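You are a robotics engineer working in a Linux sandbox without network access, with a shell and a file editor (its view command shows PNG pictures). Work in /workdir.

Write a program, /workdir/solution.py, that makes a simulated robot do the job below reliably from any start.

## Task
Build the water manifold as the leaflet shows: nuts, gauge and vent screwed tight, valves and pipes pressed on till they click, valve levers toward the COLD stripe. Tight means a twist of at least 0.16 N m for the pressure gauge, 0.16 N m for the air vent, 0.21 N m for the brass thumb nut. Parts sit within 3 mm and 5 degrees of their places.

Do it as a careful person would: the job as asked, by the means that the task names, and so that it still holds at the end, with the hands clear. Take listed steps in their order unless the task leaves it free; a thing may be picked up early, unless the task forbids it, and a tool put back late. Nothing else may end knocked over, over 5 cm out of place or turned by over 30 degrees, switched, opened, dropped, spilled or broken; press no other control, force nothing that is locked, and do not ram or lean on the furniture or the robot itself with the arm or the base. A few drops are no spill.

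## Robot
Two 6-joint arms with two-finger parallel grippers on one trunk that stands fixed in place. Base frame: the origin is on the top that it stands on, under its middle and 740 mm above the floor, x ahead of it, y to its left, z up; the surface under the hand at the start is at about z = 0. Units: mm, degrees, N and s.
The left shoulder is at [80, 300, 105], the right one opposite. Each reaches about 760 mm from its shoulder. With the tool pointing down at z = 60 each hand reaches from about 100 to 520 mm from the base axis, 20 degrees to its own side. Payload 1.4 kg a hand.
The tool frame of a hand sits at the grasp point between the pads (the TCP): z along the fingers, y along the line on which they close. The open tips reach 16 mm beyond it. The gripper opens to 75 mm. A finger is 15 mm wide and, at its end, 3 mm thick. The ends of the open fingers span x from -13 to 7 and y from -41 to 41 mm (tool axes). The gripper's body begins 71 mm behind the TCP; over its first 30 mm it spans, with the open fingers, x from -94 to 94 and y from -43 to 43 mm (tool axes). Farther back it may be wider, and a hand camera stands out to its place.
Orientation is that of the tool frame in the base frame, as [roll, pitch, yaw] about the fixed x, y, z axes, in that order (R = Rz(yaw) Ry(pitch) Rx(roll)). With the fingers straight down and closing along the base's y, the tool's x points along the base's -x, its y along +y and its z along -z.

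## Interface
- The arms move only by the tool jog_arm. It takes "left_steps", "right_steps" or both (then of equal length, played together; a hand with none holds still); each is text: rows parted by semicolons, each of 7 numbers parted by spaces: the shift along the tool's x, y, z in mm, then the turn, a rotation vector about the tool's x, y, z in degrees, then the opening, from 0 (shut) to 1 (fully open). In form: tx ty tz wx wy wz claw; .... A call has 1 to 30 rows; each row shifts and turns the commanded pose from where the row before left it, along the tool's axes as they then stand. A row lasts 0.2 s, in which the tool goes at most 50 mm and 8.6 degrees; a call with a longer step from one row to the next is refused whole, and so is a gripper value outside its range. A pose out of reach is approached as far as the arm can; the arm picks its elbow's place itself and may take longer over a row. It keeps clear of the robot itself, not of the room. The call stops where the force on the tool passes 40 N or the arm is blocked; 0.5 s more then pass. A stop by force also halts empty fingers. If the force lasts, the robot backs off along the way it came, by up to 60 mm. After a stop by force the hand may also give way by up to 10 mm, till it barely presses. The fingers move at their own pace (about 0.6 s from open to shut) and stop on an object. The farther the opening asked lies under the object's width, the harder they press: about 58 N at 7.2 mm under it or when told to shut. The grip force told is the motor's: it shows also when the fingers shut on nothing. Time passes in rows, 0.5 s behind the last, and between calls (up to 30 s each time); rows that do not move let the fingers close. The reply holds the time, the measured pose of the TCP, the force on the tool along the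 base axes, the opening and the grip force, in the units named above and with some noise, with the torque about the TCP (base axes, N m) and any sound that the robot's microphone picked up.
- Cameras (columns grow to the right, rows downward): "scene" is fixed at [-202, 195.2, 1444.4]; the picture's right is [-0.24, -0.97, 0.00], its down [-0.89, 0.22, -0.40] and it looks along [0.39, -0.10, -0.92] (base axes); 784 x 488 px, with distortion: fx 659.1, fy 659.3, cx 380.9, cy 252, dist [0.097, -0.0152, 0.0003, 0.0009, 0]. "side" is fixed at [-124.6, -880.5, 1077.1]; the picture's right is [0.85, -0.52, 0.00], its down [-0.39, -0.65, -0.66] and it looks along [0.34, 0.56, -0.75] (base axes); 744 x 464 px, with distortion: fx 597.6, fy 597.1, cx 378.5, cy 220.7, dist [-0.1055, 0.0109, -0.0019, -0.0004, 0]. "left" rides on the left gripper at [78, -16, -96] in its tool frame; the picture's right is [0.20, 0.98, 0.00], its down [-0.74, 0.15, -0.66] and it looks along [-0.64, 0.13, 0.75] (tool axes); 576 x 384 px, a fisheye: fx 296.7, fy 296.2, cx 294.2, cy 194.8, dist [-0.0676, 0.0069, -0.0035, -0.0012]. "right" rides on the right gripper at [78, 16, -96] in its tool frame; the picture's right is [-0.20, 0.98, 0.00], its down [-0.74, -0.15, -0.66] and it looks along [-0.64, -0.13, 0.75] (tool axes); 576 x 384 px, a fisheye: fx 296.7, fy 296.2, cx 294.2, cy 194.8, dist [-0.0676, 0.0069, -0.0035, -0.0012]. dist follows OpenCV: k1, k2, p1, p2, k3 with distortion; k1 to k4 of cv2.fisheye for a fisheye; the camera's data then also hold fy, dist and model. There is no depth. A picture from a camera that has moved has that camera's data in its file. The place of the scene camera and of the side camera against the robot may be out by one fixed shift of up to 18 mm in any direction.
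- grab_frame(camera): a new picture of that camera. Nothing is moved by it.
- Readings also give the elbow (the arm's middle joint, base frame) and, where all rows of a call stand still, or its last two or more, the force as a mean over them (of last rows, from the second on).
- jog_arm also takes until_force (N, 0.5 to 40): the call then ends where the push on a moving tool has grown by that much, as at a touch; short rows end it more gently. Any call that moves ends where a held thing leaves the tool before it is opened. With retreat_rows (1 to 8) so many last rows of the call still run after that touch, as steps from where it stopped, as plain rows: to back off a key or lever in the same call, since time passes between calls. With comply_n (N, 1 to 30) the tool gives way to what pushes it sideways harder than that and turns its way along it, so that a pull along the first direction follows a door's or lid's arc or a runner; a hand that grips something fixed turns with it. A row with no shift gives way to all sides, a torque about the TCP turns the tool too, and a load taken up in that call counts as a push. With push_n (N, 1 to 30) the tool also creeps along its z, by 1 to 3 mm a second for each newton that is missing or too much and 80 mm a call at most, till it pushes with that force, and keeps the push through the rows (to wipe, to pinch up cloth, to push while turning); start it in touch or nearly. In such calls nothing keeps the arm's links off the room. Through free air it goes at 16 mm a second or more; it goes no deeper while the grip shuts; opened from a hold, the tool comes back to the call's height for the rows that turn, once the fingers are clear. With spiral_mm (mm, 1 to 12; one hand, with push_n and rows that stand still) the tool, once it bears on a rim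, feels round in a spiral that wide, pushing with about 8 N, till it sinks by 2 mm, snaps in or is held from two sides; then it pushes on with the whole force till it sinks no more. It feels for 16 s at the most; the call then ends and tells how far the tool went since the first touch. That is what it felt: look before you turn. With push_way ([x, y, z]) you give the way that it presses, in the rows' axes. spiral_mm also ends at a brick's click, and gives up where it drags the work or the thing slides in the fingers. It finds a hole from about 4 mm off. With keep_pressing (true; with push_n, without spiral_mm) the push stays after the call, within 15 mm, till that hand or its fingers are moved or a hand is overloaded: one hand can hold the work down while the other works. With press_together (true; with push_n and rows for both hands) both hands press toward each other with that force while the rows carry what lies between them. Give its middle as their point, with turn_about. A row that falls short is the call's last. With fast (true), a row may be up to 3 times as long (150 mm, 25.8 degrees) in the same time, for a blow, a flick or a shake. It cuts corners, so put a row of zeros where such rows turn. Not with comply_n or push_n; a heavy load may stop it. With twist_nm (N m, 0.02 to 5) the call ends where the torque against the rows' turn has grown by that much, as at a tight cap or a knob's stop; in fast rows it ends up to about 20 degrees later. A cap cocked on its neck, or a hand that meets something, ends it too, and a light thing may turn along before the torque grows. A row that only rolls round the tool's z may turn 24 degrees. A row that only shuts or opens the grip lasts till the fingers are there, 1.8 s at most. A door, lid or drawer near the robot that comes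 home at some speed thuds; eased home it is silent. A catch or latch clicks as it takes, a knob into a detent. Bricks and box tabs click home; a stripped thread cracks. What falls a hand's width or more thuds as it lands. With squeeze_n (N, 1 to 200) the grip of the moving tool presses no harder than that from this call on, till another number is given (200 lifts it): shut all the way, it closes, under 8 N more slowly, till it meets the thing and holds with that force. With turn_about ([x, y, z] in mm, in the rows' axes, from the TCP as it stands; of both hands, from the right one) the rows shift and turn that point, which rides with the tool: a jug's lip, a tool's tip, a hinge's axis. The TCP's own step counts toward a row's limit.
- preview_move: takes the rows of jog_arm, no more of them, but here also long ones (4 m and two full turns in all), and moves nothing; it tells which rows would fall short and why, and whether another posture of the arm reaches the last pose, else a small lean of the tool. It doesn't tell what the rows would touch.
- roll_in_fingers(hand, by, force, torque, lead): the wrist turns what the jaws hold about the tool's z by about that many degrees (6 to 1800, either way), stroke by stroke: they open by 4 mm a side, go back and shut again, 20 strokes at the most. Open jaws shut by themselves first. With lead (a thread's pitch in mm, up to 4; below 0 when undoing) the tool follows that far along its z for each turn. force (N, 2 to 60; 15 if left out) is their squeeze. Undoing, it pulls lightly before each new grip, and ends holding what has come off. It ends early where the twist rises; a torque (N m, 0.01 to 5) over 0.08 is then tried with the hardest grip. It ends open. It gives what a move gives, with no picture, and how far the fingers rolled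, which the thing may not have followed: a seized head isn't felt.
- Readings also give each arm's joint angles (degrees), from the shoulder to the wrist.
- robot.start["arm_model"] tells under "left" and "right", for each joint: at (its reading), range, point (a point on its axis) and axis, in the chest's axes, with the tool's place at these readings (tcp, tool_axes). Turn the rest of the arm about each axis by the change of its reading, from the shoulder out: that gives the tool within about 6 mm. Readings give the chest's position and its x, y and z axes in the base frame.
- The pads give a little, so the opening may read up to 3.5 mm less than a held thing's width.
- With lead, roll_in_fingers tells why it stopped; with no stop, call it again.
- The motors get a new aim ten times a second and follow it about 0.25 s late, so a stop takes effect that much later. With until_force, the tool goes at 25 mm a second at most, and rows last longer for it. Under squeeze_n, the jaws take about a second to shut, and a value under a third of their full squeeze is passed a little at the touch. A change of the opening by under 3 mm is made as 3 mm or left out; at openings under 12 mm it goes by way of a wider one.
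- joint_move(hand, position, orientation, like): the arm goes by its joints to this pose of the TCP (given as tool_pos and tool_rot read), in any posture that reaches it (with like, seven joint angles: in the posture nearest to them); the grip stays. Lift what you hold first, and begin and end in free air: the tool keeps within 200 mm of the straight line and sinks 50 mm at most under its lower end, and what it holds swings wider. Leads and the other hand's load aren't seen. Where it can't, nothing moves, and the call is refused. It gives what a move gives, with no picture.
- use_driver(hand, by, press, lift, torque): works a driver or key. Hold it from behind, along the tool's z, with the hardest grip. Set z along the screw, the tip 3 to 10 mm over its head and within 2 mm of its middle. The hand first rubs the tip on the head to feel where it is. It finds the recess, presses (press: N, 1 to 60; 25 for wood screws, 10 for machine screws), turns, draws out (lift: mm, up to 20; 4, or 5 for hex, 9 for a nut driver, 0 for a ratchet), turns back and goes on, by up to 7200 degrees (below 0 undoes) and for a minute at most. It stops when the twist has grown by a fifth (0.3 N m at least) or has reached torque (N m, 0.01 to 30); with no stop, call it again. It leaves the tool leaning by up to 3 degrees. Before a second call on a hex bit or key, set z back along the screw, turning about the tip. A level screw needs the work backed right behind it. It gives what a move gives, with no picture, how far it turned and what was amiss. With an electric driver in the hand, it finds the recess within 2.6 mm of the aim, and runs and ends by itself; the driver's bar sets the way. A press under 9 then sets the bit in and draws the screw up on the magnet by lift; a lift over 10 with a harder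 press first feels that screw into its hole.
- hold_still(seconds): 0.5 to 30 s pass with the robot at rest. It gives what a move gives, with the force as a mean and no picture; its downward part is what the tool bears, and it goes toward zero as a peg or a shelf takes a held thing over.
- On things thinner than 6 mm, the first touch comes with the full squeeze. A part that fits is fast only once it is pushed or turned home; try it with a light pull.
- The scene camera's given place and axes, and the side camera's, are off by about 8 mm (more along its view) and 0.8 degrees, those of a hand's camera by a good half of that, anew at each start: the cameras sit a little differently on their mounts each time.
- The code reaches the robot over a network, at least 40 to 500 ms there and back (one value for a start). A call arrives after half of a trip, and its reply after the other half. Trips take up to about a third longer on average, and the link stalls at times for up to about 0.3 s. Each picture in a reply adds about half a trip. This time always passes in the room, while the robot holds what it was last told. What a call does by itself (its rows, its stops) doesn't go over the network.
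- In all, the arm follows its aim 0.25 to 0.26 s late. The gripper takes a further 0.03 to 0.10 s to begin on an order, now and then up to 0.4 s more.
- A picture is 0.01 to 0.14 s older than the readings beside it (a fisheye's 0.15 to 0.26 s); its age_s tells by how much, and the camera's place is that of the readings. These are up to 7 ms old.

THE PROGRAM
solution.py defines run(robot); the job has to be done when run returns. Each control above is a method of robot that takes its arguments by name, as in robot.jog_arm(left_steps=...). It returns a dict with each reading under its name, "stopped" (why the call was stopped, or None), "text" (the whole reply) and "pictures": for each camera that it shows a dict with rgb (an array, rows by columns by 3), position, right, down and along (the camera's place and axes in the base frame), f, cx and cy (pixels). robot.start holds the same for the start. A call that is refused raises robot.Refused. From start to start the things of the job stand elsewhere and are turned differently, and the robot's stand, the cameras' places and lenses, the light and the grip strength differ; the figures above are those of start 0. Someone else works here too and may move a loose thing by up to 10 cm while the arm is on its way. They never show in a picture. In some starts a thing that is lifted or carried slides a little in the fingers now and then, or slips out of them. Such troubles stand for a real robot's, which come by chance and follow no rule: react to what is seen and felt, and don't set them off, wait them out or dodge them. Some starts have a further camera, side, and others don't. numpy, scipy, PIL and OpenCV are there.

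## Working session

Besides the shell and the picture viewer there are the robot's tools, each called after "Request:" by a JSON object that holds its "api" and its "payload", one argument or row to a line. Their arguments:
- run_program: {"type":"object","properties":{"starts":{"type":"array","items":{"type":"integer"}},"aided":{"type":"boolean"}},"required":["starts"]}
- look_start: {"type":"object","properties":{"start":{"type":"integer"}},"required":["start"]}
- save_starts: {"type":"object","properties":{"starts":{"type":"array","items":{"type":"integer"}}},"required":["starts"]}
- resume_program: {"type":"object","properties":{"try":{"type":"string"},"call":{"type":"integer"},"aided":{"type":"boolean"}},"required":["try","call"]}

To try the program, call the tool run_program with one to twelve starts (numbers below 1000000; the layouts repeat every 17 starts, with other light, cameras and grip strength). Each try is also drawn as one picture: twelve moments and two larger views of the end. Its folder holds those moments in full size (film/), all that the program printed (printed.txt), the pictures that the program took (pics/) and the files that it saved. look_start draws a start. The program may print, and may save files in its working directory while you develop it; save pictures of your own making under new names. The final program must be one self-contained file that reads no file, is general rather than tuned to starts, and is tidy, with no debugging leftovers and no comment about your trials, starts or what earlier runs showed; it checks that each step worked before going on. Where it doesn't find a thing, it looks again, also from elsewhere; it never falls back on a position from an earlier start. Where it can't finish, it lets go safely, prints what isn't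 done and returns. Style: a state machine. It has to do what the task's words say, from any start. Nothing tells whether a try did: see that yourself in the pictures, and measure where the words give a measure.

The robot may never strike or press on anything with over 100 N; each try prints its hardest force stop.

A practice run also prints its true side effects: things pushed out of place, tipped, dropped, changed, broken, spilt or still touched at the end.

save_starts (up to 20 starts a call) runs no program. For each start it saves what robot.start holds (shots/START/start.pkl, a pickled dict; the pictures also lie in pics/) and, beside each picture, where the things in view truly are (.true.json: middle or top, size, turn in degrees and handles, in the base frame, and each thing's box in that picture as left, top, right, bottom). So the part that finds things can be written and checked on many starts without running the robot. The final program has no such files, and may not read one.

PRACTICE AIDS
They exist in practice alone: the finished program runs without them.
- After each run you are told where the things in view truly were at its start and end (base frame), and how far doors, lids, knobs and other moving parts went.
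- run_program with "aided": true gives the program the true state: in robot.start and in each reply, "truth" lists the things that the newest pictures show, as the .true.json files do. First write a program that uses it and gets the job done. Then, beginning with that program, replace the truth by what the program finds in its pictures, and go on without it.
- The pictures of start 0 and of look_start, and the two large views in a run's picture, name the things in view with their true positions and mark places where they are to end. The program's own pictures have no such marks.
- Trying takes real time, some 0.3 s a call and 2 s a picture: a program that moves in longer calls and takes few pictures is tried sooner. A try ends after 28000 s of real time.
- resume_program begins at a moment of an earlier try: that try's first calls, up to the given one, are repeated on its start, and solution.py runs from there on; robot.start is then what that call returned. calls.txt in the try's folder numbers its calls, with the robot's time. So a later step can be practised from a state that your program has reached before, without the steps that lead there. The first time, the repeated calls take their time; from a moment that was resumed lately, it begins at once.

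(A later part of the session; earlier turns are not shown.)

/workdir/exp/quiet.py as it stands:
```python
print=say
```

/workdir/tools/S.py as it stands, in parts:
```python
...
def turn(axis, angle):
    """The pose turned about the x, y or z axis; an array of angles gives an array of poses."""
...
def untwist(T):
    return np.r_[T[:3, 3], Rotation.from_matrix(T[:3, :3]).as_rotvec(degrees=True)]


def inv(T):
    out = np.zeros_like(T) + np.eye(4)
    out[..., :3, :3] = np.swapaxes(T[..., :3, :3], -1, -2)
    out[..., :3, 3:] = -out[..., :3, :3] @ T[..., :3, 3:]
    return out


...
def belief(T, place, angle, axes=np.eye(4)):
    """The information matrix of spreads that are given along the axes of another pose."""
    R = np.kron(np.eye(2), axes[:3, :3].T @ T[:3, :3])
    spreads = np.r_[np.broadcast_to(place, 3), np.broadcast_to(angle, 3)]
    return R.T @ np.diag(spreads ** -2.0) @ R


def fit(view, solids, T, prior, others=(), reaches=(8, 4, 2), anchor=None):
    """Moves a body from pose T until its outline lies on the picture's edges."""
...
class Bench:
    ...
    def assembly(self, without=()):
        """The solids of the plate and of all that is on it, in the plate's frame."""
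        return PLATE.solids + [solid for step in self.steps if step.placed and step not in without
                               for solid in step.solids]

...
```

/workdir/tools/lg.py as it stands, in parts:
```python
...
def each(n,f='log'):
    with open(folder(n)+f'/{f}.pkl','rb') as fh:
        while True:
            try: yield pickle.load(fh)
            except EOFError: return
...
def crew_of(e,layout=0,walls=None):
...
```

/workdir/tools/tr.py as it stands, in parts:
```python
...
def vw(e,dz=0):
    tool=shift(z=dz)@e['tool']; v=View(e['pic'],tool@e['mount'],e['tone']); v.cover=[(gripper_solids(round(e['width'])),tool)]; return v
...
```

```bash
cd /workdir; cat src/06_hand.py
```

```text
# ------------------------------------------------------------------------------------- hands

FULL_OPENING = 75
FRICTION_LEAD = np.array([0.25, 0.49, 0.52, 0.38, 0.36, 0.39])
DOWNWARD = np.array([1.0, 1.0, 1.0, -1.0, 1.0, 1.0])
STIFFNESS = np.radians([80.0, 80.0, 80.0, 10.0, 10.0, 10.0])
MOST_DROOP = np.array([0.8, 1.4, 1.8, 1.8, 1.2, 1.0])
RUN_UP = np.array([6.0, 4.0, 2.7, 1.3, 0.5, 0.0])


class Setback(Exception):
    """A step did not come off; the state machine looks again and starts that part anew."""


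class Astray(Setback):
    """The plate is not where it was."""


class Hand:
    """One arm with its gripper and camera."""

    def __init__(self, robot, name):
        self.robot, self.name, self.side = robot, name, SIDE[name]
        self.arm, self.opening, self.slack = Arm(self.side), FULL_OPENING, 0.0
        self.reply, self.rested, self.clicks, self.calibrated = robot.start, True, 0, False
        self.aim, self.adrift = self.read_pose(), False
        self.q = inverse(self.side, self.aim)
        self.carry(0.0, np.zeros(3))
        picture = robot.start["pictures"][name]
        self.mount, self.tone = inv(self.aim) @ given_pose(picture), wood_tone([picture["rgb"]])
        self.lens = View(picture, self.mount, self.tone)
        self.blind = self.lens.mask([(gripper_solids(FULL_OPENING), np.eye(4))], 6).astype(np.uint8)

    def reading(self, what):
        return self.reply[f"{self.name}_{what}"]

    def read_pose(self):
        T = shift(*self.reading("tool_pos"))
        T[:3, :3] = Rotation.from_euler("xyz", self.reading("tool_rot"), degrees=True).as_matrix()
        return T

    @property
    def tool(self):
        return self.arm.tool(self.q, self.slack)

    @property
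    def width(self):
        return float(self.reading("grip_width"))

    def carry(self, weight, centre):
        """Allows from now on for a weight that hangs at a point of the tool."""
        self.weight, self.centre, self.droop, self.strain = weight, centre, np.zeros(6), np.zeros(6)

    def strain_for(self, q, force, point):
        """How far the soft joints' aims must lie beyond them to exert a force at a point of the tool."""
        return jacobian(self.side, q + self.arm.zeros, point)[:, :3] @ force / STIFFNESS

    def allowance(self, q):
        return self.droop + self.strain_for(q, UP * self.weight, self.centre)

    def note(self, reply):
        self.reply = reply
        q = inverse(self.side, self.read_pose())
        moved, self.q = q - self.q, q
        self.slack = float(np.clip(self.slack - moved[0] / Arm.PLAY[0], -1, 1))
        heard = reply["text"].partition("heard:")[2].partition("\n")[0]
        self.clicks += "snap" in heard or "click" in heard

    def rows(self, poses):
        """The text that takes the commanded pose through these read poses."""
        steps = [np.r_[untwist(inv(A) @ B), self.opening / FULL_OPENING]
                 for A, B in itertools.pairwise([self.aim, *poses])]
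        return "; ".join(" ".join(f"{value:.4f}" for value in step) for step in steps)

    def play(self, poses, rest=False, **options):
        """Runs through read poses, and tells why that stopped early, if it did."""
        poses, self.rested = np.array([*poses, *[poses[-1]] * 2 * rest]), False
        for some in (poses[first:first + 30] for first in range(0, len(poses), 30)):
            steps = {f"{self.name}_steps": self.rows(some)}
            try:
                if self.huddled(some) and "fall short" in self.robot.preview_move(**steps)["text"]:
                    self.arm.wariness += 4
                    raise Setback(f"the {self.name} arm would meet the robot")
                reply = self.robot.jog_arm(**steps, **options)
            except self.robot.Refused as refusal:
                raise Setback(f"a move of the {self.name} arm was refused") from refusal
            self.aim = some[-1]
            self.note(reply)
            if reply["stopped"]:
                self.aim, self.strain, self.adrift = self.read_pose(), np.zeros(6), True
                return reply["stopped"]
            if "out of reach" in reply["text"]:
                self.anchor()
                return "it is out of reach"
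        self.rested = rest
        return None

    def huddled(self, poses):
        """Whether the tool moves close to the robot's own body."""
        places = poses[:, :3, 3]
        near = min(norm(places - shoulder(self.side)).min(), norm(places[:, :2] - MAST).min() + 50) < 230
        return near and max(gap(self.aim, poses[-1])) > 3

    def anchor(self):
        """Makes sure of the commanded pose again, which the robot has changed on its own."""
        self.aim, self.strain, self.adrift = self.read_pose(), np.zeros(6), True
        with contextlib.suppress(self.robot.Refused):
            self.note(self.robot.joint_move(hand=self.name, position=self.reading("tool_pos"),
                                            orientation=self.reading("tool_rot"), like=self.reading("joint angles")))
            self.adrift = False

    def set_opening(self, opening):
        self.opening = opening
        self.play([self.aim])

    def paced(self, q, speeds):
        """Read poses along a close-set joint path, one a row, at speeds in mm a row."""
        T = forward(self.side, q)
        step = inv(T[:-1]) @ T[1:]
        turns = np.degrees(Rotation.from_matrix(step[:, :3, :3]).magnitude())
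        along = np.r_[0, np.cumsum(np.maximum(norm(step[:, :3, 3]), 4.6 * turns) + 1e-6)]
        limits = np.broadcast_to(speeds, len(q)).astype(float)
        limits[[0, -1]] = 10.0
        speeds = np.sqrt((limits ** 2 + 36 * np.abs(along[:, None] - along)).min(1))
        rows = np.r_[0, np.cumsum(np.diff(along) / speeds[1:])]
        marks = np.linspace(0, rows[-1], int(rows[-1]) + 2)[1:]
        return list(forward(self.side, np.stack([np.interp(marks, rows, joint) for joint in q.T], 1)))

    def follow(self, waypoints, roomy, speed=80.0):
        """Moves along a joint path, at that speed where the given test finds room and slowly elsewhere."""
        goal = waypoints[-1]
        way = np.sign(goal - next((q for q in waypoints[::-1] if travel_cost(q, goal) > 1), goal))
        q = close_set([inverse(self.side, self.aim), *waypoints[1:-1],
                       goal + way * FRICTION_LEAD + self.allowance(goal)])
        self.strain = np.zeros(6)
        stopped = self.play(self.paced(q, np.where(roomy(q), speed, 24.0)), rest=True, fast=True)
        distance, angle = gap(forward(self.side, self.q), forward(self.side, goal))
        if not stopped and (self.adrift or distance > 20 or angle > 6):
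            self.anchor()
        if stopped or distance > 20 or angle > 6:
            raise Setback(f"the {self.name} arm did not get there: {stopped or 'it fell short'}")

    def joints_for(self, goal, slack):
        wanted = self.arm.exact(goal, slack)
        if self.arm.room(wanted) < 0:
            raise Setback(f"the {self.name} arm does not reach")
        return wanted

    def steer(self, aims, **options):
        """Runs through joint aims, one a row, with rows put in between where they lie too far apart."""
        aims = np.clip(aims, LIMITS[:, 0] + 0.3, LIMITS[:, 1] - 0.3)
        rows, before = [], inverse(self.side, self.aim)
        for q in aims:
            distance, angle = gap(forward(self.side, before), forward(self.side, q))
            count = int(max(distance / 42, angle / 8.2) / (2.5 if options.get("fast") else 1)) + 1
            rows += list(np.linspace(before, q, count + 1)[1:])
            before = q
        return self.play(list(forward(self.side, np.array(rows))), **options)

    def glide(self, goal, mm=8.0, **options):
        """Takes the tool straight to a world pose, so many mm a row, and tells why it stopped early."""
        wanted = self.joints_for(goal, self.slack)
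        change, held = wanted - self.q, inverse(self.side, self.aim) - self.strain
        lead, still = np.sign(change) * FRICTION_LEAD + self.allowance(wanted), self.q + self.allowance(wanted)
        moving, self.strain = np.abs(change) > 0.25, np.zeros(6)
        held = np.clip(held, still - FRICTION_LEAD, still + FRICTION_LEAD)
        start, end = (forward(self.side, np.where(moving, q + lead, held)) for q in (self.q, wanted))
        move = untwist(inv(start) @ end)
        count = int(max(norm(move[:3]) / mm, norm(move[3:]) / 4)) + 1
        poses = np.array([start @ twist(move * k / count) for k in range(1, count + 1)])
        return self.steer(inverse(self.side, poses), **options)

    def catch_up(self, goal):
        """Makes for a world pose anew if the tool has ended up off it, as it does when the commanded pose creeps."""
        if gap(self.tool, goal)[0] > 3.5:
            self.anchor()
            self.glide(goal)

    def exert(self, forces, point, **options):
        """Bears on what the tool touches with these forces, one a row, without turning."""
        base = inverse(self.side, self.aim) - self.strain
        strains = np.array([self.strain_for(self.q, force, point) for force in forces])
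        self.strain = strains[-1]
        return self.steer(base + strains, **options)

    def relax(self):
        """Lets the joints' aims come to where the joints are, so that nothing springs on opening."""
        self.strain = np.zeros(6)
        self.steer(np.linspace(inverse(self.side, self.aim), self.q, 3)[1:])

    def sweep(self, tools, push=0.0, **options):
        """Lets the fingers come to their opening, then runs through world poses, pushing down."""
        q = np.array([self.joints_for(T, 0.0) for T in tools])
        aims = q + np.sign(np.gradient(q, axis=0)) * FRICTION_LEAD + self.droop
        aims += [self.strain_for(posture, -UP * push, np.zeros(3)) for posture in q]
        self.strain = np.zeros(6)
        return self.steer([inverse(self.side, self.aim), *aims[1:], q[-1] + self.droop], **options)

    def settle(self, goal, within):
        """Comes to a pose with a slow run-up of all joints, which friction upsets least."""
        wanted = self.joints_for(goal, -1.0)
        for _ in range(2):
            path = wanted + self.allowance(wanted) + DOWNWARD * FRICTION_LEAD * (1 - RUN_UP[:, None])
            path = np.clip(path, LIMITS[:, 0] + 0.3, LIMITS[:, 1] - 0.3)
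            lead_in = self.paced(close_set([inverse(self.side, self.aim), path[0]]), 30.0)
            if self.play(lead_in + list(forward(self.side, path))):
                raise Setback(f"the {self.name} hand met something")
            miss = self.tool[:3, 3] - goal[:3, 3]
            if norm(miss * [1, 1, 0.4]) < within:
                return
            learnt = np.array([0.3, 0.6, 0.6, 0.6, 0.4, 0.4]) * (wanted - self.q)
            self.droop = np.clip(self.droop + learnt, -MOST_DROOP, MOST_DROOP)
        if norm(miss[:2]) > 5:
            self.droop = np.zeros(6)
            self.anchor()
            raise Setback(f"the {self.name} hand does not come to rest where it should")

    def picture(self):
        if not self.rested:
            self.play([self.aim])
        return self.robot.grab_frame(camera=self.name)["pictures"][self.name]

    def view_of(self, picture, q, slack):
        tool = self.arm.tool(q, slack)
        view = View(picture, tool @ self.mount, self.tone)
        view.cover = [(gripper_solids(round(self.width)), tool), *arm_bodies(self.side, q)[:2]]
        return view

    def coverage(self, q, points):
        """For each of many postures, how well the camera makes out parts at these points."""
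        cameras = self.arm.frames(q)[-1] @ self.mount
        uv = self.lens.pixel(apply(inv(cameras), points))
        shows = self.lens.inside(uv, 20) & (sample(self.blind, uv) == 0)
        return shows * sight_value(cameras[:, None, :3, 3], points)

    def find_mount(self, pictures):
        """Places the camera on the hand by the open fingers, which stand still in its pictures."""
        self.tone = wood_tone([p["rgb"] for p in pictures])
        steady = np.mean([p["rgb"] for p in pictures], 0).astype(np.uint8)
        view = View({**pictures[0], "rgb": steady}, self.mount, self.tone)
        light = np.log(steady[..., 1] + 4.0)
        dark = sigmoid((np.percentile(light[200:300, 120:460], 30) + 0.3 - light) / 0.08)
        view.set_colours(np.eye(7)[WOOD] * (1 - dark[..., None]) + np.eye(7)[BLACK] * dark[..., None])
        fingers = fit(view, gripper_solids(FULL_OPENING), np.eye(4), belief(np.eye(4), 4, 0.5),
                      reaches=(20, 12, 8, 5, 3, 2, 2))
        if fingers.score > 0.6:
            self.mount = inv(fingers.pose) @ self.mount
        return fingers.score > 0.6


class Calibration:
    """A Kalman filter over the errors of both arms and the plate's place, fed with plate views."""

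    def __init__(self, hands, plate):
        self.hands = hands
        self.state = np.r_[Arm.USUAL, Arm.USUAL, plate[:2, 3], heading(plate[:3, 0])]
        self.covariance = np.diag(np.r_[Arm.SPREAD, Arm.SPREAD, 50, 50, 10] ** 2)

    @staticmethod
    def plate_of(state):
        return shift(*state[24:26]) @ turn("z", state[26])

    @property
    def plate(self):
        return self.plate_of(self.state)

    def loosen(self, mm, degrees, plate=None):
        """Allows for the plate having been moved."""
        self.covariance[24:, 24:] += np.diag([mm, mm, degrees]) ** 2
        if plate is not None:
            self.state[24:] = np.r_[plate[:2, 3], heading(plate[:3, 0])]

    def update(self, hand, q, slack, view, found):
        first = 12 * self.hands.index(hand)
        used = np.r_[first:first + 12, 24:27]
        measured = inv(view.pose) @ found.pose

        def miss(state):
            camera = Arm(hand.side, state[first:first + 12]).tool(q, slack) @ hand.mount
            return untwist(inv(self.plate_of(state)) @ camera @ measured)

        lever = np.eye(6)
        lever[:3, 3:] = np.radians(np.cross(inv(measured)[:3, 3], np.eye(3)).T)
        noise = (np.linalg.inv(found.information + np.eye(6) * 1e-4)
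                 + lever @ np.diag([0.45] * 3 + [0.13] * 3) ** 2 @ lever.T)
        state, steps = self.state, np.eye(27)
        for _ in range(3):
            error, J = miss(state), np.zeros((6, 27))
            J[:, used] = np.stack([(miss(state + 0.01 * steps[k]) - error) * 100 for k in used], 1)
            spread = J @ self.covariance @ J.T + noise
            surprise = error + J @ (self.state - state)
            if surprise @ np.linalg.solve(spread, surprise) > 40:
                self.loosen(3, 1)
                spread = J @ self.covariance @ J.T + noise
            gain = self.covariance @ J.T @ np.linalg.inv(spread)
            state = self.state - gain @ surprise
        if surprise @ np.linalg.solve(spread, surprise) > 100:
            return False
        self.state, self.covariance = state, self.covariance - gain @ spread @ gain.T
        for k, each in enumerate(self.hands):
            each.arm = Arm(each.side, state[12 * k:12 * k + 12])
        return True


def sight_value(eye, points):
    """How well parts at these points of the table can be made out from a camera's place."""
    distance = norm(points - eye)
    return np.clip((eye[..., 2] / distance - 0.45) / 0.3, 0, 1) * np.clip((620 - distance) / 220, 0, 1)


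def viewpoints(arm, target, distance):
    """Postures whose camera sees a point between the fingertips, and how steeply each looks down."""
    yaw, tilt, way = grid(range(-180, 180, 15), (0, 12, 24, 36, 50, 65), range(-90, 91, 30)).T
    outward = heading(np.asarray(target) - shoulder(arm.side))
    T = turn("z", outward + way) @ turn("y", 180 - tilt) @ turn("z", yaw)
    sight = T[:, :3, :3] @ unit([-0.43, 0.1 * arm.side, 0.9])
    T[:, :3, 3] = target - sight * distance - T[:, :3, :3] @ [78, -16 * arm.side, -96]
    return arm.solve(T), angle_between(sight, -UP)
```

```bash
cd /workdir; grep -n -E "placed\?|CHECK|ALIGN|##|align" runs/023_start366/say.txt | sed -n '20,200p' | cut -c1-190; ls runs/023_start366
```

```text
251:[983] CHECK 7:gauge 
253:[983]    placed? fit 0.72 n140 share 0.77 vis 1.00 [-0.2, -0.2, 1.6, -0.1, 0.0, 0.0] turned 205 fast False
270:[1086] CHECK 7:gauge 
272:[1086]    placed? fit 0.87 n108 share 0.88 vis 1.00 [-0.3, -0.1, 1.5, 0.0, 0.0, 0.5] turned 1082 fast True
301:[1199] CHECK 6:vent 
303:[1199]    placed? fit 0.58 n104 share 0.76 vis 1.00 [-0.2, 0.0, -0.3, 0.1, 0.1, 0.0] turned 205 fast False
320:[1303] CHECK 6:vent 
322:[1303]    placed? fit 0.65 n113 share 0.80 vis 1.00 [-0.2, -0.1, 1.5, -0.1, -0.1, 0.2] turned 1101 fast True
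327:[1318]   ## Setback the right arm would meet the robot 
339:[1348]   ## Setback the right hand does not come to rest where it should 
367:[1433] CHECK 10:red valve 
369:[1433]    placed? fit 0.67 n107 share 0.74 vis 1.00 [0.6, 0.3, 0.7, 0.1, 0.1, 0.3] turned 0 fast True
397:[1521] CHECK 9:red valve 
399:[1521]    placed? fit 0.62 n107 share 0.80 vis 1.00 [0.4, -0.6, 0.9, 0.1, 0.3, 1.8] turned 0 fast True
429:[1631] CHECK 8:red valve 
431:[1631]    placed? fit 0.59 n97 share 0.80 vis 1.00 [0.9, -0.6, 1.7, -0.2, 0.3, 0.1] turned 0 fast True
461:[1738] CHECK 13:blue valve 
463:[1738]    placed? fit 0.64 n92 share 0.72 vis 1.00 [0.8, -0.3, 1.9, -0.1, 0.1, -5.5] turned 0 fast True
464:[1738] ALIGN 13:blue valve 
466:[1754] CHECK 13:blue valve 
468:[1754]    placed? fit 0.70 n98 share 0.72 vis 1.00 [0.4, -0.2, 1.7, 0.0, 0.2, 0.7] turned 0 fast True
498:[1860] CHECK 12:blue valve 
500:[1860]    placed? fit 0.62 n105 share 0.68 vis 1.00 [-0.2, -0.1, 1.2, 0.1, 0.0, -0.4] turned 0 fast True
521:[1925] CHECK 11:blue valve 
523:[1925]    placed? fit 0.58 n83 share 0.71 vis 1.00 [0.2, -0.5, 1.0, 0.2, 0.4, -0.5] turned 0 fast True
536:[1968] CHECK 19:blue pipe 
538:[1968]    placed? fit 0.93 n77 share 0.92 vis 1.00 [0.4, -0.6, -0.5, 0.1, 0.3, 0.7] turned 0 fast False
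547:[1991] CHECK 19:blue pipe 
549:[1992]    placed? fit 0.91 n39 share 0.87 vis 1.00 [-0.2, -0.1, -1.6, 0.1, -0.0, 0.4] turned 0 fast True
564:[2025] CHECK 18:blue pipe 
566:[2025]    placed? fit 0.96 n59 share 0.91 vis 1.00 [0.4, -0.3, -1.3, 0.2, 0.1, 0.7] turned 0 fast True
580:[2054] CHECK 17:blue pipe 
582:[2054]    placed? fit 0.96 n52 share 0.94 vis 1.00 [0.4, 0.0, -1.0, 0.1, 0.1, 0.5] turned 0 fast True
593:[2081] CHECK 16:red pipe 
595:[2081]    placed? fit 0.79 n76 share 0.89 vis 1.00 [0.1, -0.1, 0.6, -0.3, 0.3, -0.1] turned 0 fast False
603:[2102] CHECK 16:red pipe 
605:[2103]    placed? fit 0.70 n47 share 0.87 vis 1.00 [-0.0, -0.3, -0.4, 0.2, -0.0, 0.1] turned 0 fast True
622:[2143] CHECK 15:red pipe 
624:[2143]    placed? fit 0.81 n58 share 0.90 vis 1.00 [-0.3, 0.8, 0.2, -0.4, -0.1, -0.6] turned 0 fast True
639:[2175] CHECK 14:red pipe 
641:[2175]    placed? fit 0.83 n53 share 0.90 vis 1.00 [-0.2, 0.9, 0.1, -0.3, -0.2, -0.6] turned 0 fast True
calls.txt
film
film.png
log.pkl
pics
printed.txt
say.txt
solution.py
trace.pkl
```

```bash
cd /workdir; cat exp/lab.py | head -220; cat tools/lg.py
```

```text
import pickle, os, re, traceback, resource
np.set_printoptions(precision=1,suppress=True,linewidth=200)
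NOW=[0.0]; TRUTH=[None]; PICS=[0]; JOB=[None]
def say(*a):
    with open('say.txt','a') as f: f.write(f'[{NOW[0]:.0f}] '+' '.join(map(str,a))+'\n')
def put(name,e):
    with open(name+'.pkl','ab') as f: pickle.dump(e,f)
def remark(r): return [l for l in (r.get('text') or '').split('\n') if l and not l.startswith(('left_','right_','chest','time_s')) and 'joints allow' not in l]
def startno():
    m=re.search(r'start(\d+)',os.getcwd()); return int(m.group(1)) if m else int(os.environ.get('START',0))
def after(cls,name):
    def deco(f):
        old=getattr(cls,name)
        def new(s,*a,**k):
            r=old(s,*a,**k); f(s,r,*a,**k); return r
        setattr(cls,name,new)
    return deco
def r1(x): return np.round(np.asarray(x,float),1).tolist()
def caller():
    return [f.name for f in traceback.extract_stack()[:-2] if f.name not in ('new','run','<module>','play','steer','wrapped','logged')][-5:]
@after(Hand,'note')
def _(s,_r,reply):
    NOW[0]=reply['time_s']; rm=remark(reply)
    put('trace',dict(hand=s.name,aim=s.aim,q=s.q,tool=s.tool,opening=s.opening,r={k[len(s.name)+1:]:v for k,v in reply.items() if k.startswith(s.name)},t=NOW[0],text=rm,stopped=reply['stopped'],by=caller()))
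    if reply['stopped'] or any('heard' in l for l in rm): say('   !',caller()[-3:],' | '.join(rm)[:160])
LAST=[None]
def flush():
    if LAST[0] is not None: put('log',LAST[0]); LAST[0]=None
def picture(s):
    if not s.rested: s.play([s.aim])
    g=s.robot.grab_frame(camera=s.name); p=g['pictures'][s.name]; TRUTH[0]=g.get('truth') or TRUTH[0]; flush(); PICS[0]+=1; B=JOB[0].bench; h=JOB[0].crew.hold
    LAST[0]=dict(n=PICS[0],tag=' '.join(caller()[-3:]),hand=s.name,pic=p,q=s.q,slack=s.slack,width=s.width,truth=TRUTH[0],tool=s.tool,mount=s.mount,tone=s.tone,t=NOW[0],bodies=[],
        chart=np.array([B.chart.seen,B.chart.wood,B.chart.ridges,B.chart.stood_on],np.float16),errors=JOB[0].calibration and JOB[0].calibration.state,plate=B.plate,rack=B.rack,loose=[(x.kind.name,x.pose,x.quality,x.hole) for x in B.loose],steps=[(x.placed,x.fast,x.turned) for x in B.steps],hold=h and (h.part.kind.name,h.grasp,h.score),step=JOB[0].step and B.steps.index(JOB[0].step))
    return p
Hand.picture=picture
KINDS=[PLATE,CLAMP,NUT,GAUGE,VENT,*BARS.values(),*VALVES.values(),*PIPES.values()]
_fit=fit; FITS=[]
def fit(view,solids,T,*a,**k):
    f=_fit(view,solids,T,*a,**k); name=next((k.name for k in KINDS if k.solids is solids),'assembly'); FITS.append((name,round(f.score,2),f.count)); del FITS[:-4]
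    if LAST[0] and view.rgb is LAST[0]['pic']['rgb']: LAST[0]['bodies'].append((name,f.pose,f.score,f.count))
    return f
def logged(name):
    old=getattr(Job,name)
    def wrapped(s):
        c=time.process_time(); JOB[0]=s
        if name not in ('choose','search'): say(name.upper(),(f'{s.bench.steps.index(s.step)}:{s.step.kind.name}' if s.step else ''),(r1(s.part.centre),round(float(s.part.quality),2)) if s.part and name in ('pick','inspect') else '')
        try: return old(s)
        except Exception as e:
            say('  ##',type(e).__name__,e,'' if isinstance(e,Setback) else traceback.format_exc()); raise
        finally:
            if time.process_time()-c>8 and not os.environ.get('START'): say('   cpu',round(time.process_time()-c))
    setattr(Job,name,wrapped)
for _s in State:
    if _s is not State.END: logged(_s.name.lower())
@after(Calibration,'update')
def _(s,r,hand,q,slack,view,found):
    if not r or found.score<.75: say('   calib',hand.name,r,round(found.score,2))
@after(Job,'chart_anew')
def _(s,r): say('   plate',r1(s.calibration.state[24:]),'errors',r1(s.calibration.state[:24])); stock(s.bench)
def stock(B): say('   stock',', '.join(f'{p.kind.name} {p.centre.round().astype(int).tolist()} {p.quality:.2f}' for p in B.loose if not p.hole),'| rack',B.rack is not None)
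@after(Job,'search')
def _(s,r):
    say('SEARCH',s.crew.busy.name,'lacking',[k.name for k in KINDS[1:] if s.bench.lacking(k,SURE)>0],'->',r.name)
    if r is not State.CHOOSE or not any(s.bench.lacking(k,SURE)>0 for k in KINDS[1:]): stock(s.bench)
@after(Route,'pick')
def _(s,r,busy):
    if r: t=s.part.askew(r.skew)@r.symmetry@r.hold; g=int(np.abs(s.kind.grips-r.hold).sum((1,2)).argmin()); say('   route',r.hand.name,'grip',g,'skew'*int(r.skew.any()) and r1(r.skew),'tilt',round(tilt_of(t)),'finish',round(min(s.finish[r.hand][g],999)),'onward',round(min(s.onward[r.hand][g],999)))
@after(Route,'pinch')
def _(s,r):
    say('   pinch',r and (r.hand.name,'w',float(r.width),'tilt',round(tilt_of(s.part.pose@r.hold)),'at',r1((s.part.pose@r.hold)[:3,3]),'leeway',s.bench.leeway))
@after(Route,'put')
def _(s,r,*a,**k):
    if r[0] is not None: say('   stop at',r1(r[0][0][:3,3]))
_feel=Crew.feel
def feel(s,view):
    g=s.hold.grasp; _feel(s,view); m=s.hold.part.kind.middle; say(f'   #{PICS[0]} feel {s.hold.score:.2f}',r1(apply(s.hold.grasp,m)-apply(g,m)),r1(untwist(s.hold.grasp@inv(g))[3:]))
Crew.feel=feel
@after(Crew,'take')
def _(s,r,part,plan,*a): hand=plan.hand; say(f'   #{PICS[0]} took q{part.quality:.2f}',r1(part.centre),'width',hand.width,'F',r1(hand.reading('wrist_force')))
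@after(Fitter,'sight_seat')
def _(s,r,view,step): say(f'   #{PICS[0]} seat',FITS[-2 if step.carrier else -1:],r1(untwist(inv(s.bench.plate@step.seat)@r)))
@after(Fitter,'see_placed')
def _(s,r,step):
    say(f'   placed? fit {r[0].fit.score:.2f} n{r[0].fit.count} share {r[0].share:.2f} vis {r[0].visible:.2f}',r1(r[1]),'turned',round(step.turned),'fast',step.fast)
    if TRUTH[0]:
        P=[t for t in TRUTH[0] if 'backplate' in t['name']]; ts=[t for t in TRUTH[0] if step.kind.name.split()[-1] in t['name']]
        if P and ts:
            c=apply(s.bench.plate@step.seat,step.kind.middle); t=min(ts,key=lambda t:norm(c-t['centre'])); T=shift(*P[0]['centre'][:2])@turn('z',P[0]['yaw'])
            say('   truth',t['name'],r1(apply(inv(T),t['centre'])),round(wrap(t['yaw']-P[0]['yaw'])),t['tilt'],t['foot_top_z'],'plate',P[0]['centre'][:2],P[0]['yaw'])
@after(Groping,'missed')
def _(s,r,offset):
    c=JOB[0].crew; say('   peck',r1(FOOT[0]),'tilt',round(tilt_of(c.hold.hand.tool)),'F',r1(c.hold.hand.reading('wrist_force')))
FOOT=[None]
@after(Fitter,'foot')
def _(s,r,seat): FOOT[0]=r
@after(Fitter,'lay')
def _(s,r,step,seat): say('   laid',r,r1(FOOT[0]))
@after(Hand,'exert')
def _(s,r,forces,point,**k): say('   exert',round(-forces[-1][2]),'tool',r1(s.tool[:3,3]),'F',r1(s.reading('wrist_force')))
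@after(Fitter,'press')
def _(s,r,step,seat): say('   pressed',step.fast,r1(s.foot(seat)))
@after(Fitter,'thumb')
def _(s,r,step): say('   thumbed',step.fast)
@after(Fitter,'screw_on')
def _(s,r,step,seat): say('   screwed on',s.hold.span,r1(s.foot(seat)))
@after(Fitter,'best_strokes')
def _(s,r,step): say('   strokes',r[0].name,'tilt',round(tilt_of(r[1])),'span',r[3])
@after(Hand,'sweep')
def _(s,r,tools,push=0,**k):
    if push: say('   stroke lag',round(wrap(heading(s.tool[:3,1])-heading(tools[-1][:3,1])),1),'off',r1((s.tool-tools[-1])[:3,3]),'w',s.width,'turned',round(JOB[0].step.turned),'M',s.reading('moment')[2],k,(r or '')[:60])
@after(Hand,'anchor')
def _(s,r): say('   anchor',s.adrift)
@after(Job,'finish')
def _(s,r): flush(); say('END cpu',round(time.process_time()),'MB',resource.getrusage(0).ru_maxrss//1024,'pics',PICS[0])
@after(Crew,'drag')
def _(s,r,hand,part,tools): say('   dragged',len(tools),r1(part.centre))
_catch=Hand.catch_up
def catch_up(s,goal):
    a=(s.tool-goal)[:3,3]; _catch(s,goal)
    if norm(a)>3.5: say('   caught up',r1(a),'->',r1((s.tool-goal)[:3,3]))
Hand.catch_up=catch_up
from tr import *
import os
KINDS={k.name:k for k in [PLATE,CLAMP,NUT,GAUGE,VENT,*BARS.values(),*VALVES.values(),*PIPES.values()]}
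def folder(n): return f'/workdir/off/{n}' if isinstance(n,int) else glob.glob(f'/workdir/runs/{n}')[0]
def each(n,f='log'):
    with open(folder(n)+f'/{f}.pkl','rb') as fh:
        while True:
            try: yield pickle.load(fh)
            except EOFError: return
def entry(n,k): return next(e for e in each(n) if e['n']==k)
def at(n,t): return [e for e in each(n) if e['t']<=t+.5][-1]
class Rb: pass
def crew_of(e,layout=0,walls=None):
    r=Rb(); r.start=start(layout%17); C=Fitter(r); B=C.bench; B.plate,B.rack=e['plate'],e['rack']; C.floor=48.
    B.loose=[Part(KINDS[k],T,q,h) for k,T,q,h in e['loose']]
    for s,x in zip(B.steps,e['steps']): s.placed,s.fast,s.turned=x
    if e.get('chart') is not None: B.chart.seen,B.chart.wood,B.chart.ridges,B.chart.stood_on=[np.asarray(x,float) for x in e['chart'][:3]]+[e['chart'][3]>0]
    for h in C.hands:
        h.q=PARKED
        if e.get('errors') is not None: h.arm=Arm(h.side,e['errors'][12*(h.side<0):][:12])
        if h.name==e['hand']: h.q,h.slack,h.mount,h.tone,C.busy=e['q'],e['slack'],e['mount'],e['tone'],h; h.reply=dict(h.reply); h.reply[h.name+'_grip_width']=e['width']
    return C
def shown(e,s=1.5,crop=None,extra=(),only=None):
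    v=vw(e); C=crew_of(e); last={}
    for name,T,sc,cnt in e['bodies']:
        if sc>.3 and (only is None or name in only): last[name,tuple((T[:2,3]/25).round())]=(KINDS[name].solids if name in KINDS else C.bench.assembly(),T)
    return over(v,list(last.values())+list(extra),s,crop)
def topmap(C,marks=()):
    H=C.bench.heights(); im=cv2.applyColorMap(np.clip(H*2.5,0,255).astype(np.uint8),cv2.COLORMAP_TURBO)[...,::-1].copy(); im[H<1]=np.where(np.kron(C.bench.chart.bare(),np.ones((4,4)))[H<1,None],200,120)
    for p in [shoulder(1),shoulder(-1),*marks]: r,c=cells(np.asarray(p)[:2]); cv2.circle(im,(int(c),int(r)),4,(255,0,255),2)
    return im[::-1,::-1]
```

```bash
cd /workdir; cat runs/023_start366/printed.txt | tail -20; cat > tools/t121.py <<'E'
import sys
from lg import *
run=sys.argv[1]; t0=float(sys.argv[2])
for e in each(run):
    if e['t']<t0 or not any(k in e['tag'] for k in ('see_placed','enter','face_step')): continue
    C=crew_of(e); B=C.bench; v=vw(e)
    found=fit(v,B.assembly(),B.plate,belief(B.plate,(3,3,1.5),(0.3,0.3,0.8)),[],(12,7,4,2,2))
    out=[]
    for k in range(8,14):
        st=B.steps[k]
        if not st.placed: out.append('    -     '); continue
        pose=found.pose@st.seat
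        fs=[fit(v,st.kind.solids,T,belief(T,(0.7,0.7,1.0),(0.3,0.3,6.0)),[(B.assembly([st]),found.pose)],(8,5,3,2)) for T in pose@turn('z',[-8,0,8])]
        f=max(fs,key=lambda f:f.score)
        sd=np.sqrt(np.linalg.inv(f.information+belief(pose,(0.7,0.7,1.0),(0.3,0.3,6.0)))[5,5])
        out.append(f'{untwist(inv(pose)@f.pose)[5]:5.1f}±{sd:.1f}/{f.score:.1f}')
    print(e['n'],round(e['t']),e['step'],e['tag'][-22:].ljust(22),round(found.score,2),' '.join(out))
E
cd tools; python t121.py 023_start366 1400
```

```text
105 1421 10 _run_code enter look   0.59     -          -          -          -          -          -     
106 1433 10 check see_placed look  0.66     -          -       -0.3±2.0/0.7     -          -          -     
115 1508 9 _run_code enter look   0.58     -          -        1.1±1.0/0.7     -          -          -     
116 1521 9 check see_placed look  0.62     -       -0.6±1.0/0.7   0.0±0.9/0.6     -          -          -     
125 1618 8 _run_code enter look   0.56     -       -0.4±1.0/0.6   0.4±1.6/0.6     -          -          -     
126 1631 8 check see_placed look  0.58  -6.4±2.1/0.6  -0.3±0.9/0.6   1.2±1.3/0.6     -          -          -     
135 1726 13 _run_code enter look   0.49  -2.1±3.6/0.5  -4.6±2.1/0.6  -2.4±1.6/0.6     -          -          -     
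136 1738 13 check see_placed look  0.61  -8.0±6.0/0.0  -0.6±2.2/0.6  -0.8±1.6/0.6     -          -       -1.9±1.8/0.6
137 1741 13 me_over face_step look 0.63  -1.6±3.5/0.6  -0.0±5.7/0.6  -3.8±1.4/0.5     -          -       -0.5±2.3/0.6
138 1754 13 check see_placed look  0.63  -8.0±6.0/0.0  -2.8±2.6/0.5  -2.5±1.5/0.6     -          -        5.6±1.9/0.7
147 1847 12 _run_code enter look   0.48  -1.3±2.0/0.6  -2.2±1.9/0.6   1.6±1.1/0.6     -          -        3.7±1.3/0.6
148 1860 12 check see_placed look  0.58  -3.7±2.1/0.6  -4.4±1.7/0.5   1.6±1.0/0.7     -       -0.6±1.7/0.6   4.9±1.2/0.6
154 1912 11 _run_code enter look   0.54   2.2±1.4/0.7  -1.8±1.2/0.6  -0.6±1.2/0.7     -       -1.6±1.0/0.6   4.8±1.4/0.6
155 1925 11 check see_placed look  0.55   0.9±1.5/0.7  -2.6±1.3/0.6  -0.6±1.1/0.7  -0.6±1.2/0.6   0.5±1.0/0.6   6.3±1.6/0.5
158 1948 19 _run_code enter look   0.62  -8.0±6.0/0.0  -8.0±6.0/0.0  -8.0±6.0/0.0  -8.0±6.0/0.0   5.2±2.4/0.7   6.6±1.3/0.7
159 1968 19 check see_placed look  0.67  -8.0±6.0/0.0  -8.0±6.0/0.0  -8.0±6.0/0.0  -8.0±6.0/0.0   0.6±1.2/0.8   6.4±1.1/0.7
160 1977 19 me_over face_step look 0.59   1.3±3.6/0.6  -2.7±2.3/0.7  -8.0±6.0/0.0  -0.5±2.7/0.6   0.2±2.3/0.6   3.5±2.0/0.5
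161 1992 19 check see_placed look  0.56  -1.1±2.9/0.5  -4.4±1.7/0.6  -8.0±6.0/0.0   1.8±2.5/0.7  -0.7±1.5/0.7  -8.0±5.5/0.4
164 2012 18 _run_code enter look   0.66  -8.0±6.0/0.0   3.3±2.1/0.8   0.2±2.4/0.7  -0.2±1.3/0.8   1.7±1.4/0.8   6.7±1.9/0.7
165 2025 18 check see_placed look  0.68  -8.0±6.0/0.0  -0.6±2.4/0.8   2.8±2.5/0.6   0.2±1.3/0.8   1.6±1.2/0.7   5.6±1.9/0.8
168 2040 17 _run_code enter look   0.66   6.6±2.5/0.8  -4.9±2.0/0.7   1.5±3.0/0.7   1.0±1.5/0.7   0.1±2.2/0.8   8.0±5.8/0.7
169 2054 17 check see_placed look  0.63   0.8±2.5/0.7  -1.0±2.1/0.7   2.4±2.9/0.6   1.3±1.3/0.7   2.7±2.2/0.7  -7.9±5.7/0.6
172 2071 16 _run_code enter look   0.67  -8.0±6.0/0.0  -8.0±6.0/0.0   6.7±2.2/0.6  -8.0±6.0/0.0   0.3±1.8/0.7   4.6±1.4/0.8
173 2081 16 check see_placed look  0.68  -8.0±6.0/0.0   5.9±3.1/0.9   2.3±2.4/0.5  -8.0±6.0/0.0   7.8±4.8/0.8   5.3±1.2/0.8
174 2090 16 me_over face_step look 0.61   7.1±4.6/0.5  -5.3±2.5/0.5  -4.1±2.4/0.4  -1.1±2.7/0.6   1.6±2.4/0.5  -8.1±5.8/0.6
175 2103 16 check see_placed look  0.64   1.6±3.9/0.6  -6.1±2.4/0.5  -0.9±1.8/0.5  -3.9±2.4/0.6  -0.5±2.4/0.5  -7.8±5.8/0.5
178 2124 15 _run_code enter look   0.62  -0.8±1.5/0.8   0.8±2.2/0.7   1.7±3.2/0.6  -0.1±5.4/0.8   1.5±1.4/0.7   1.6±2.4/0.5
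179 2143 15 check see_placed look  0.67   4.4±2.1/0.8  -2.2±2.0/0.5   0.3±3.7/0.5  -8.1±5.1/0.8   7.9±5.6/0.7   4.7±2.0/0.7
182 2160 14 _run_code enter look   0.55   0.2±1.7/0.6   0.4±2.8/0.6  -8.1±5.9/0.4   0.7±1.4/0.8  -0.2±1.9/0.6  -7.7±5.9/0.2
183 2175 14 check see_placed look  0.62  -1.7±1.4/0.6   0.6±3.3/0.5   8.0±5.7/0.6   0.7±1.2/0.8  -1.5±2.0/0.8   5.9±2.6/0.7
```

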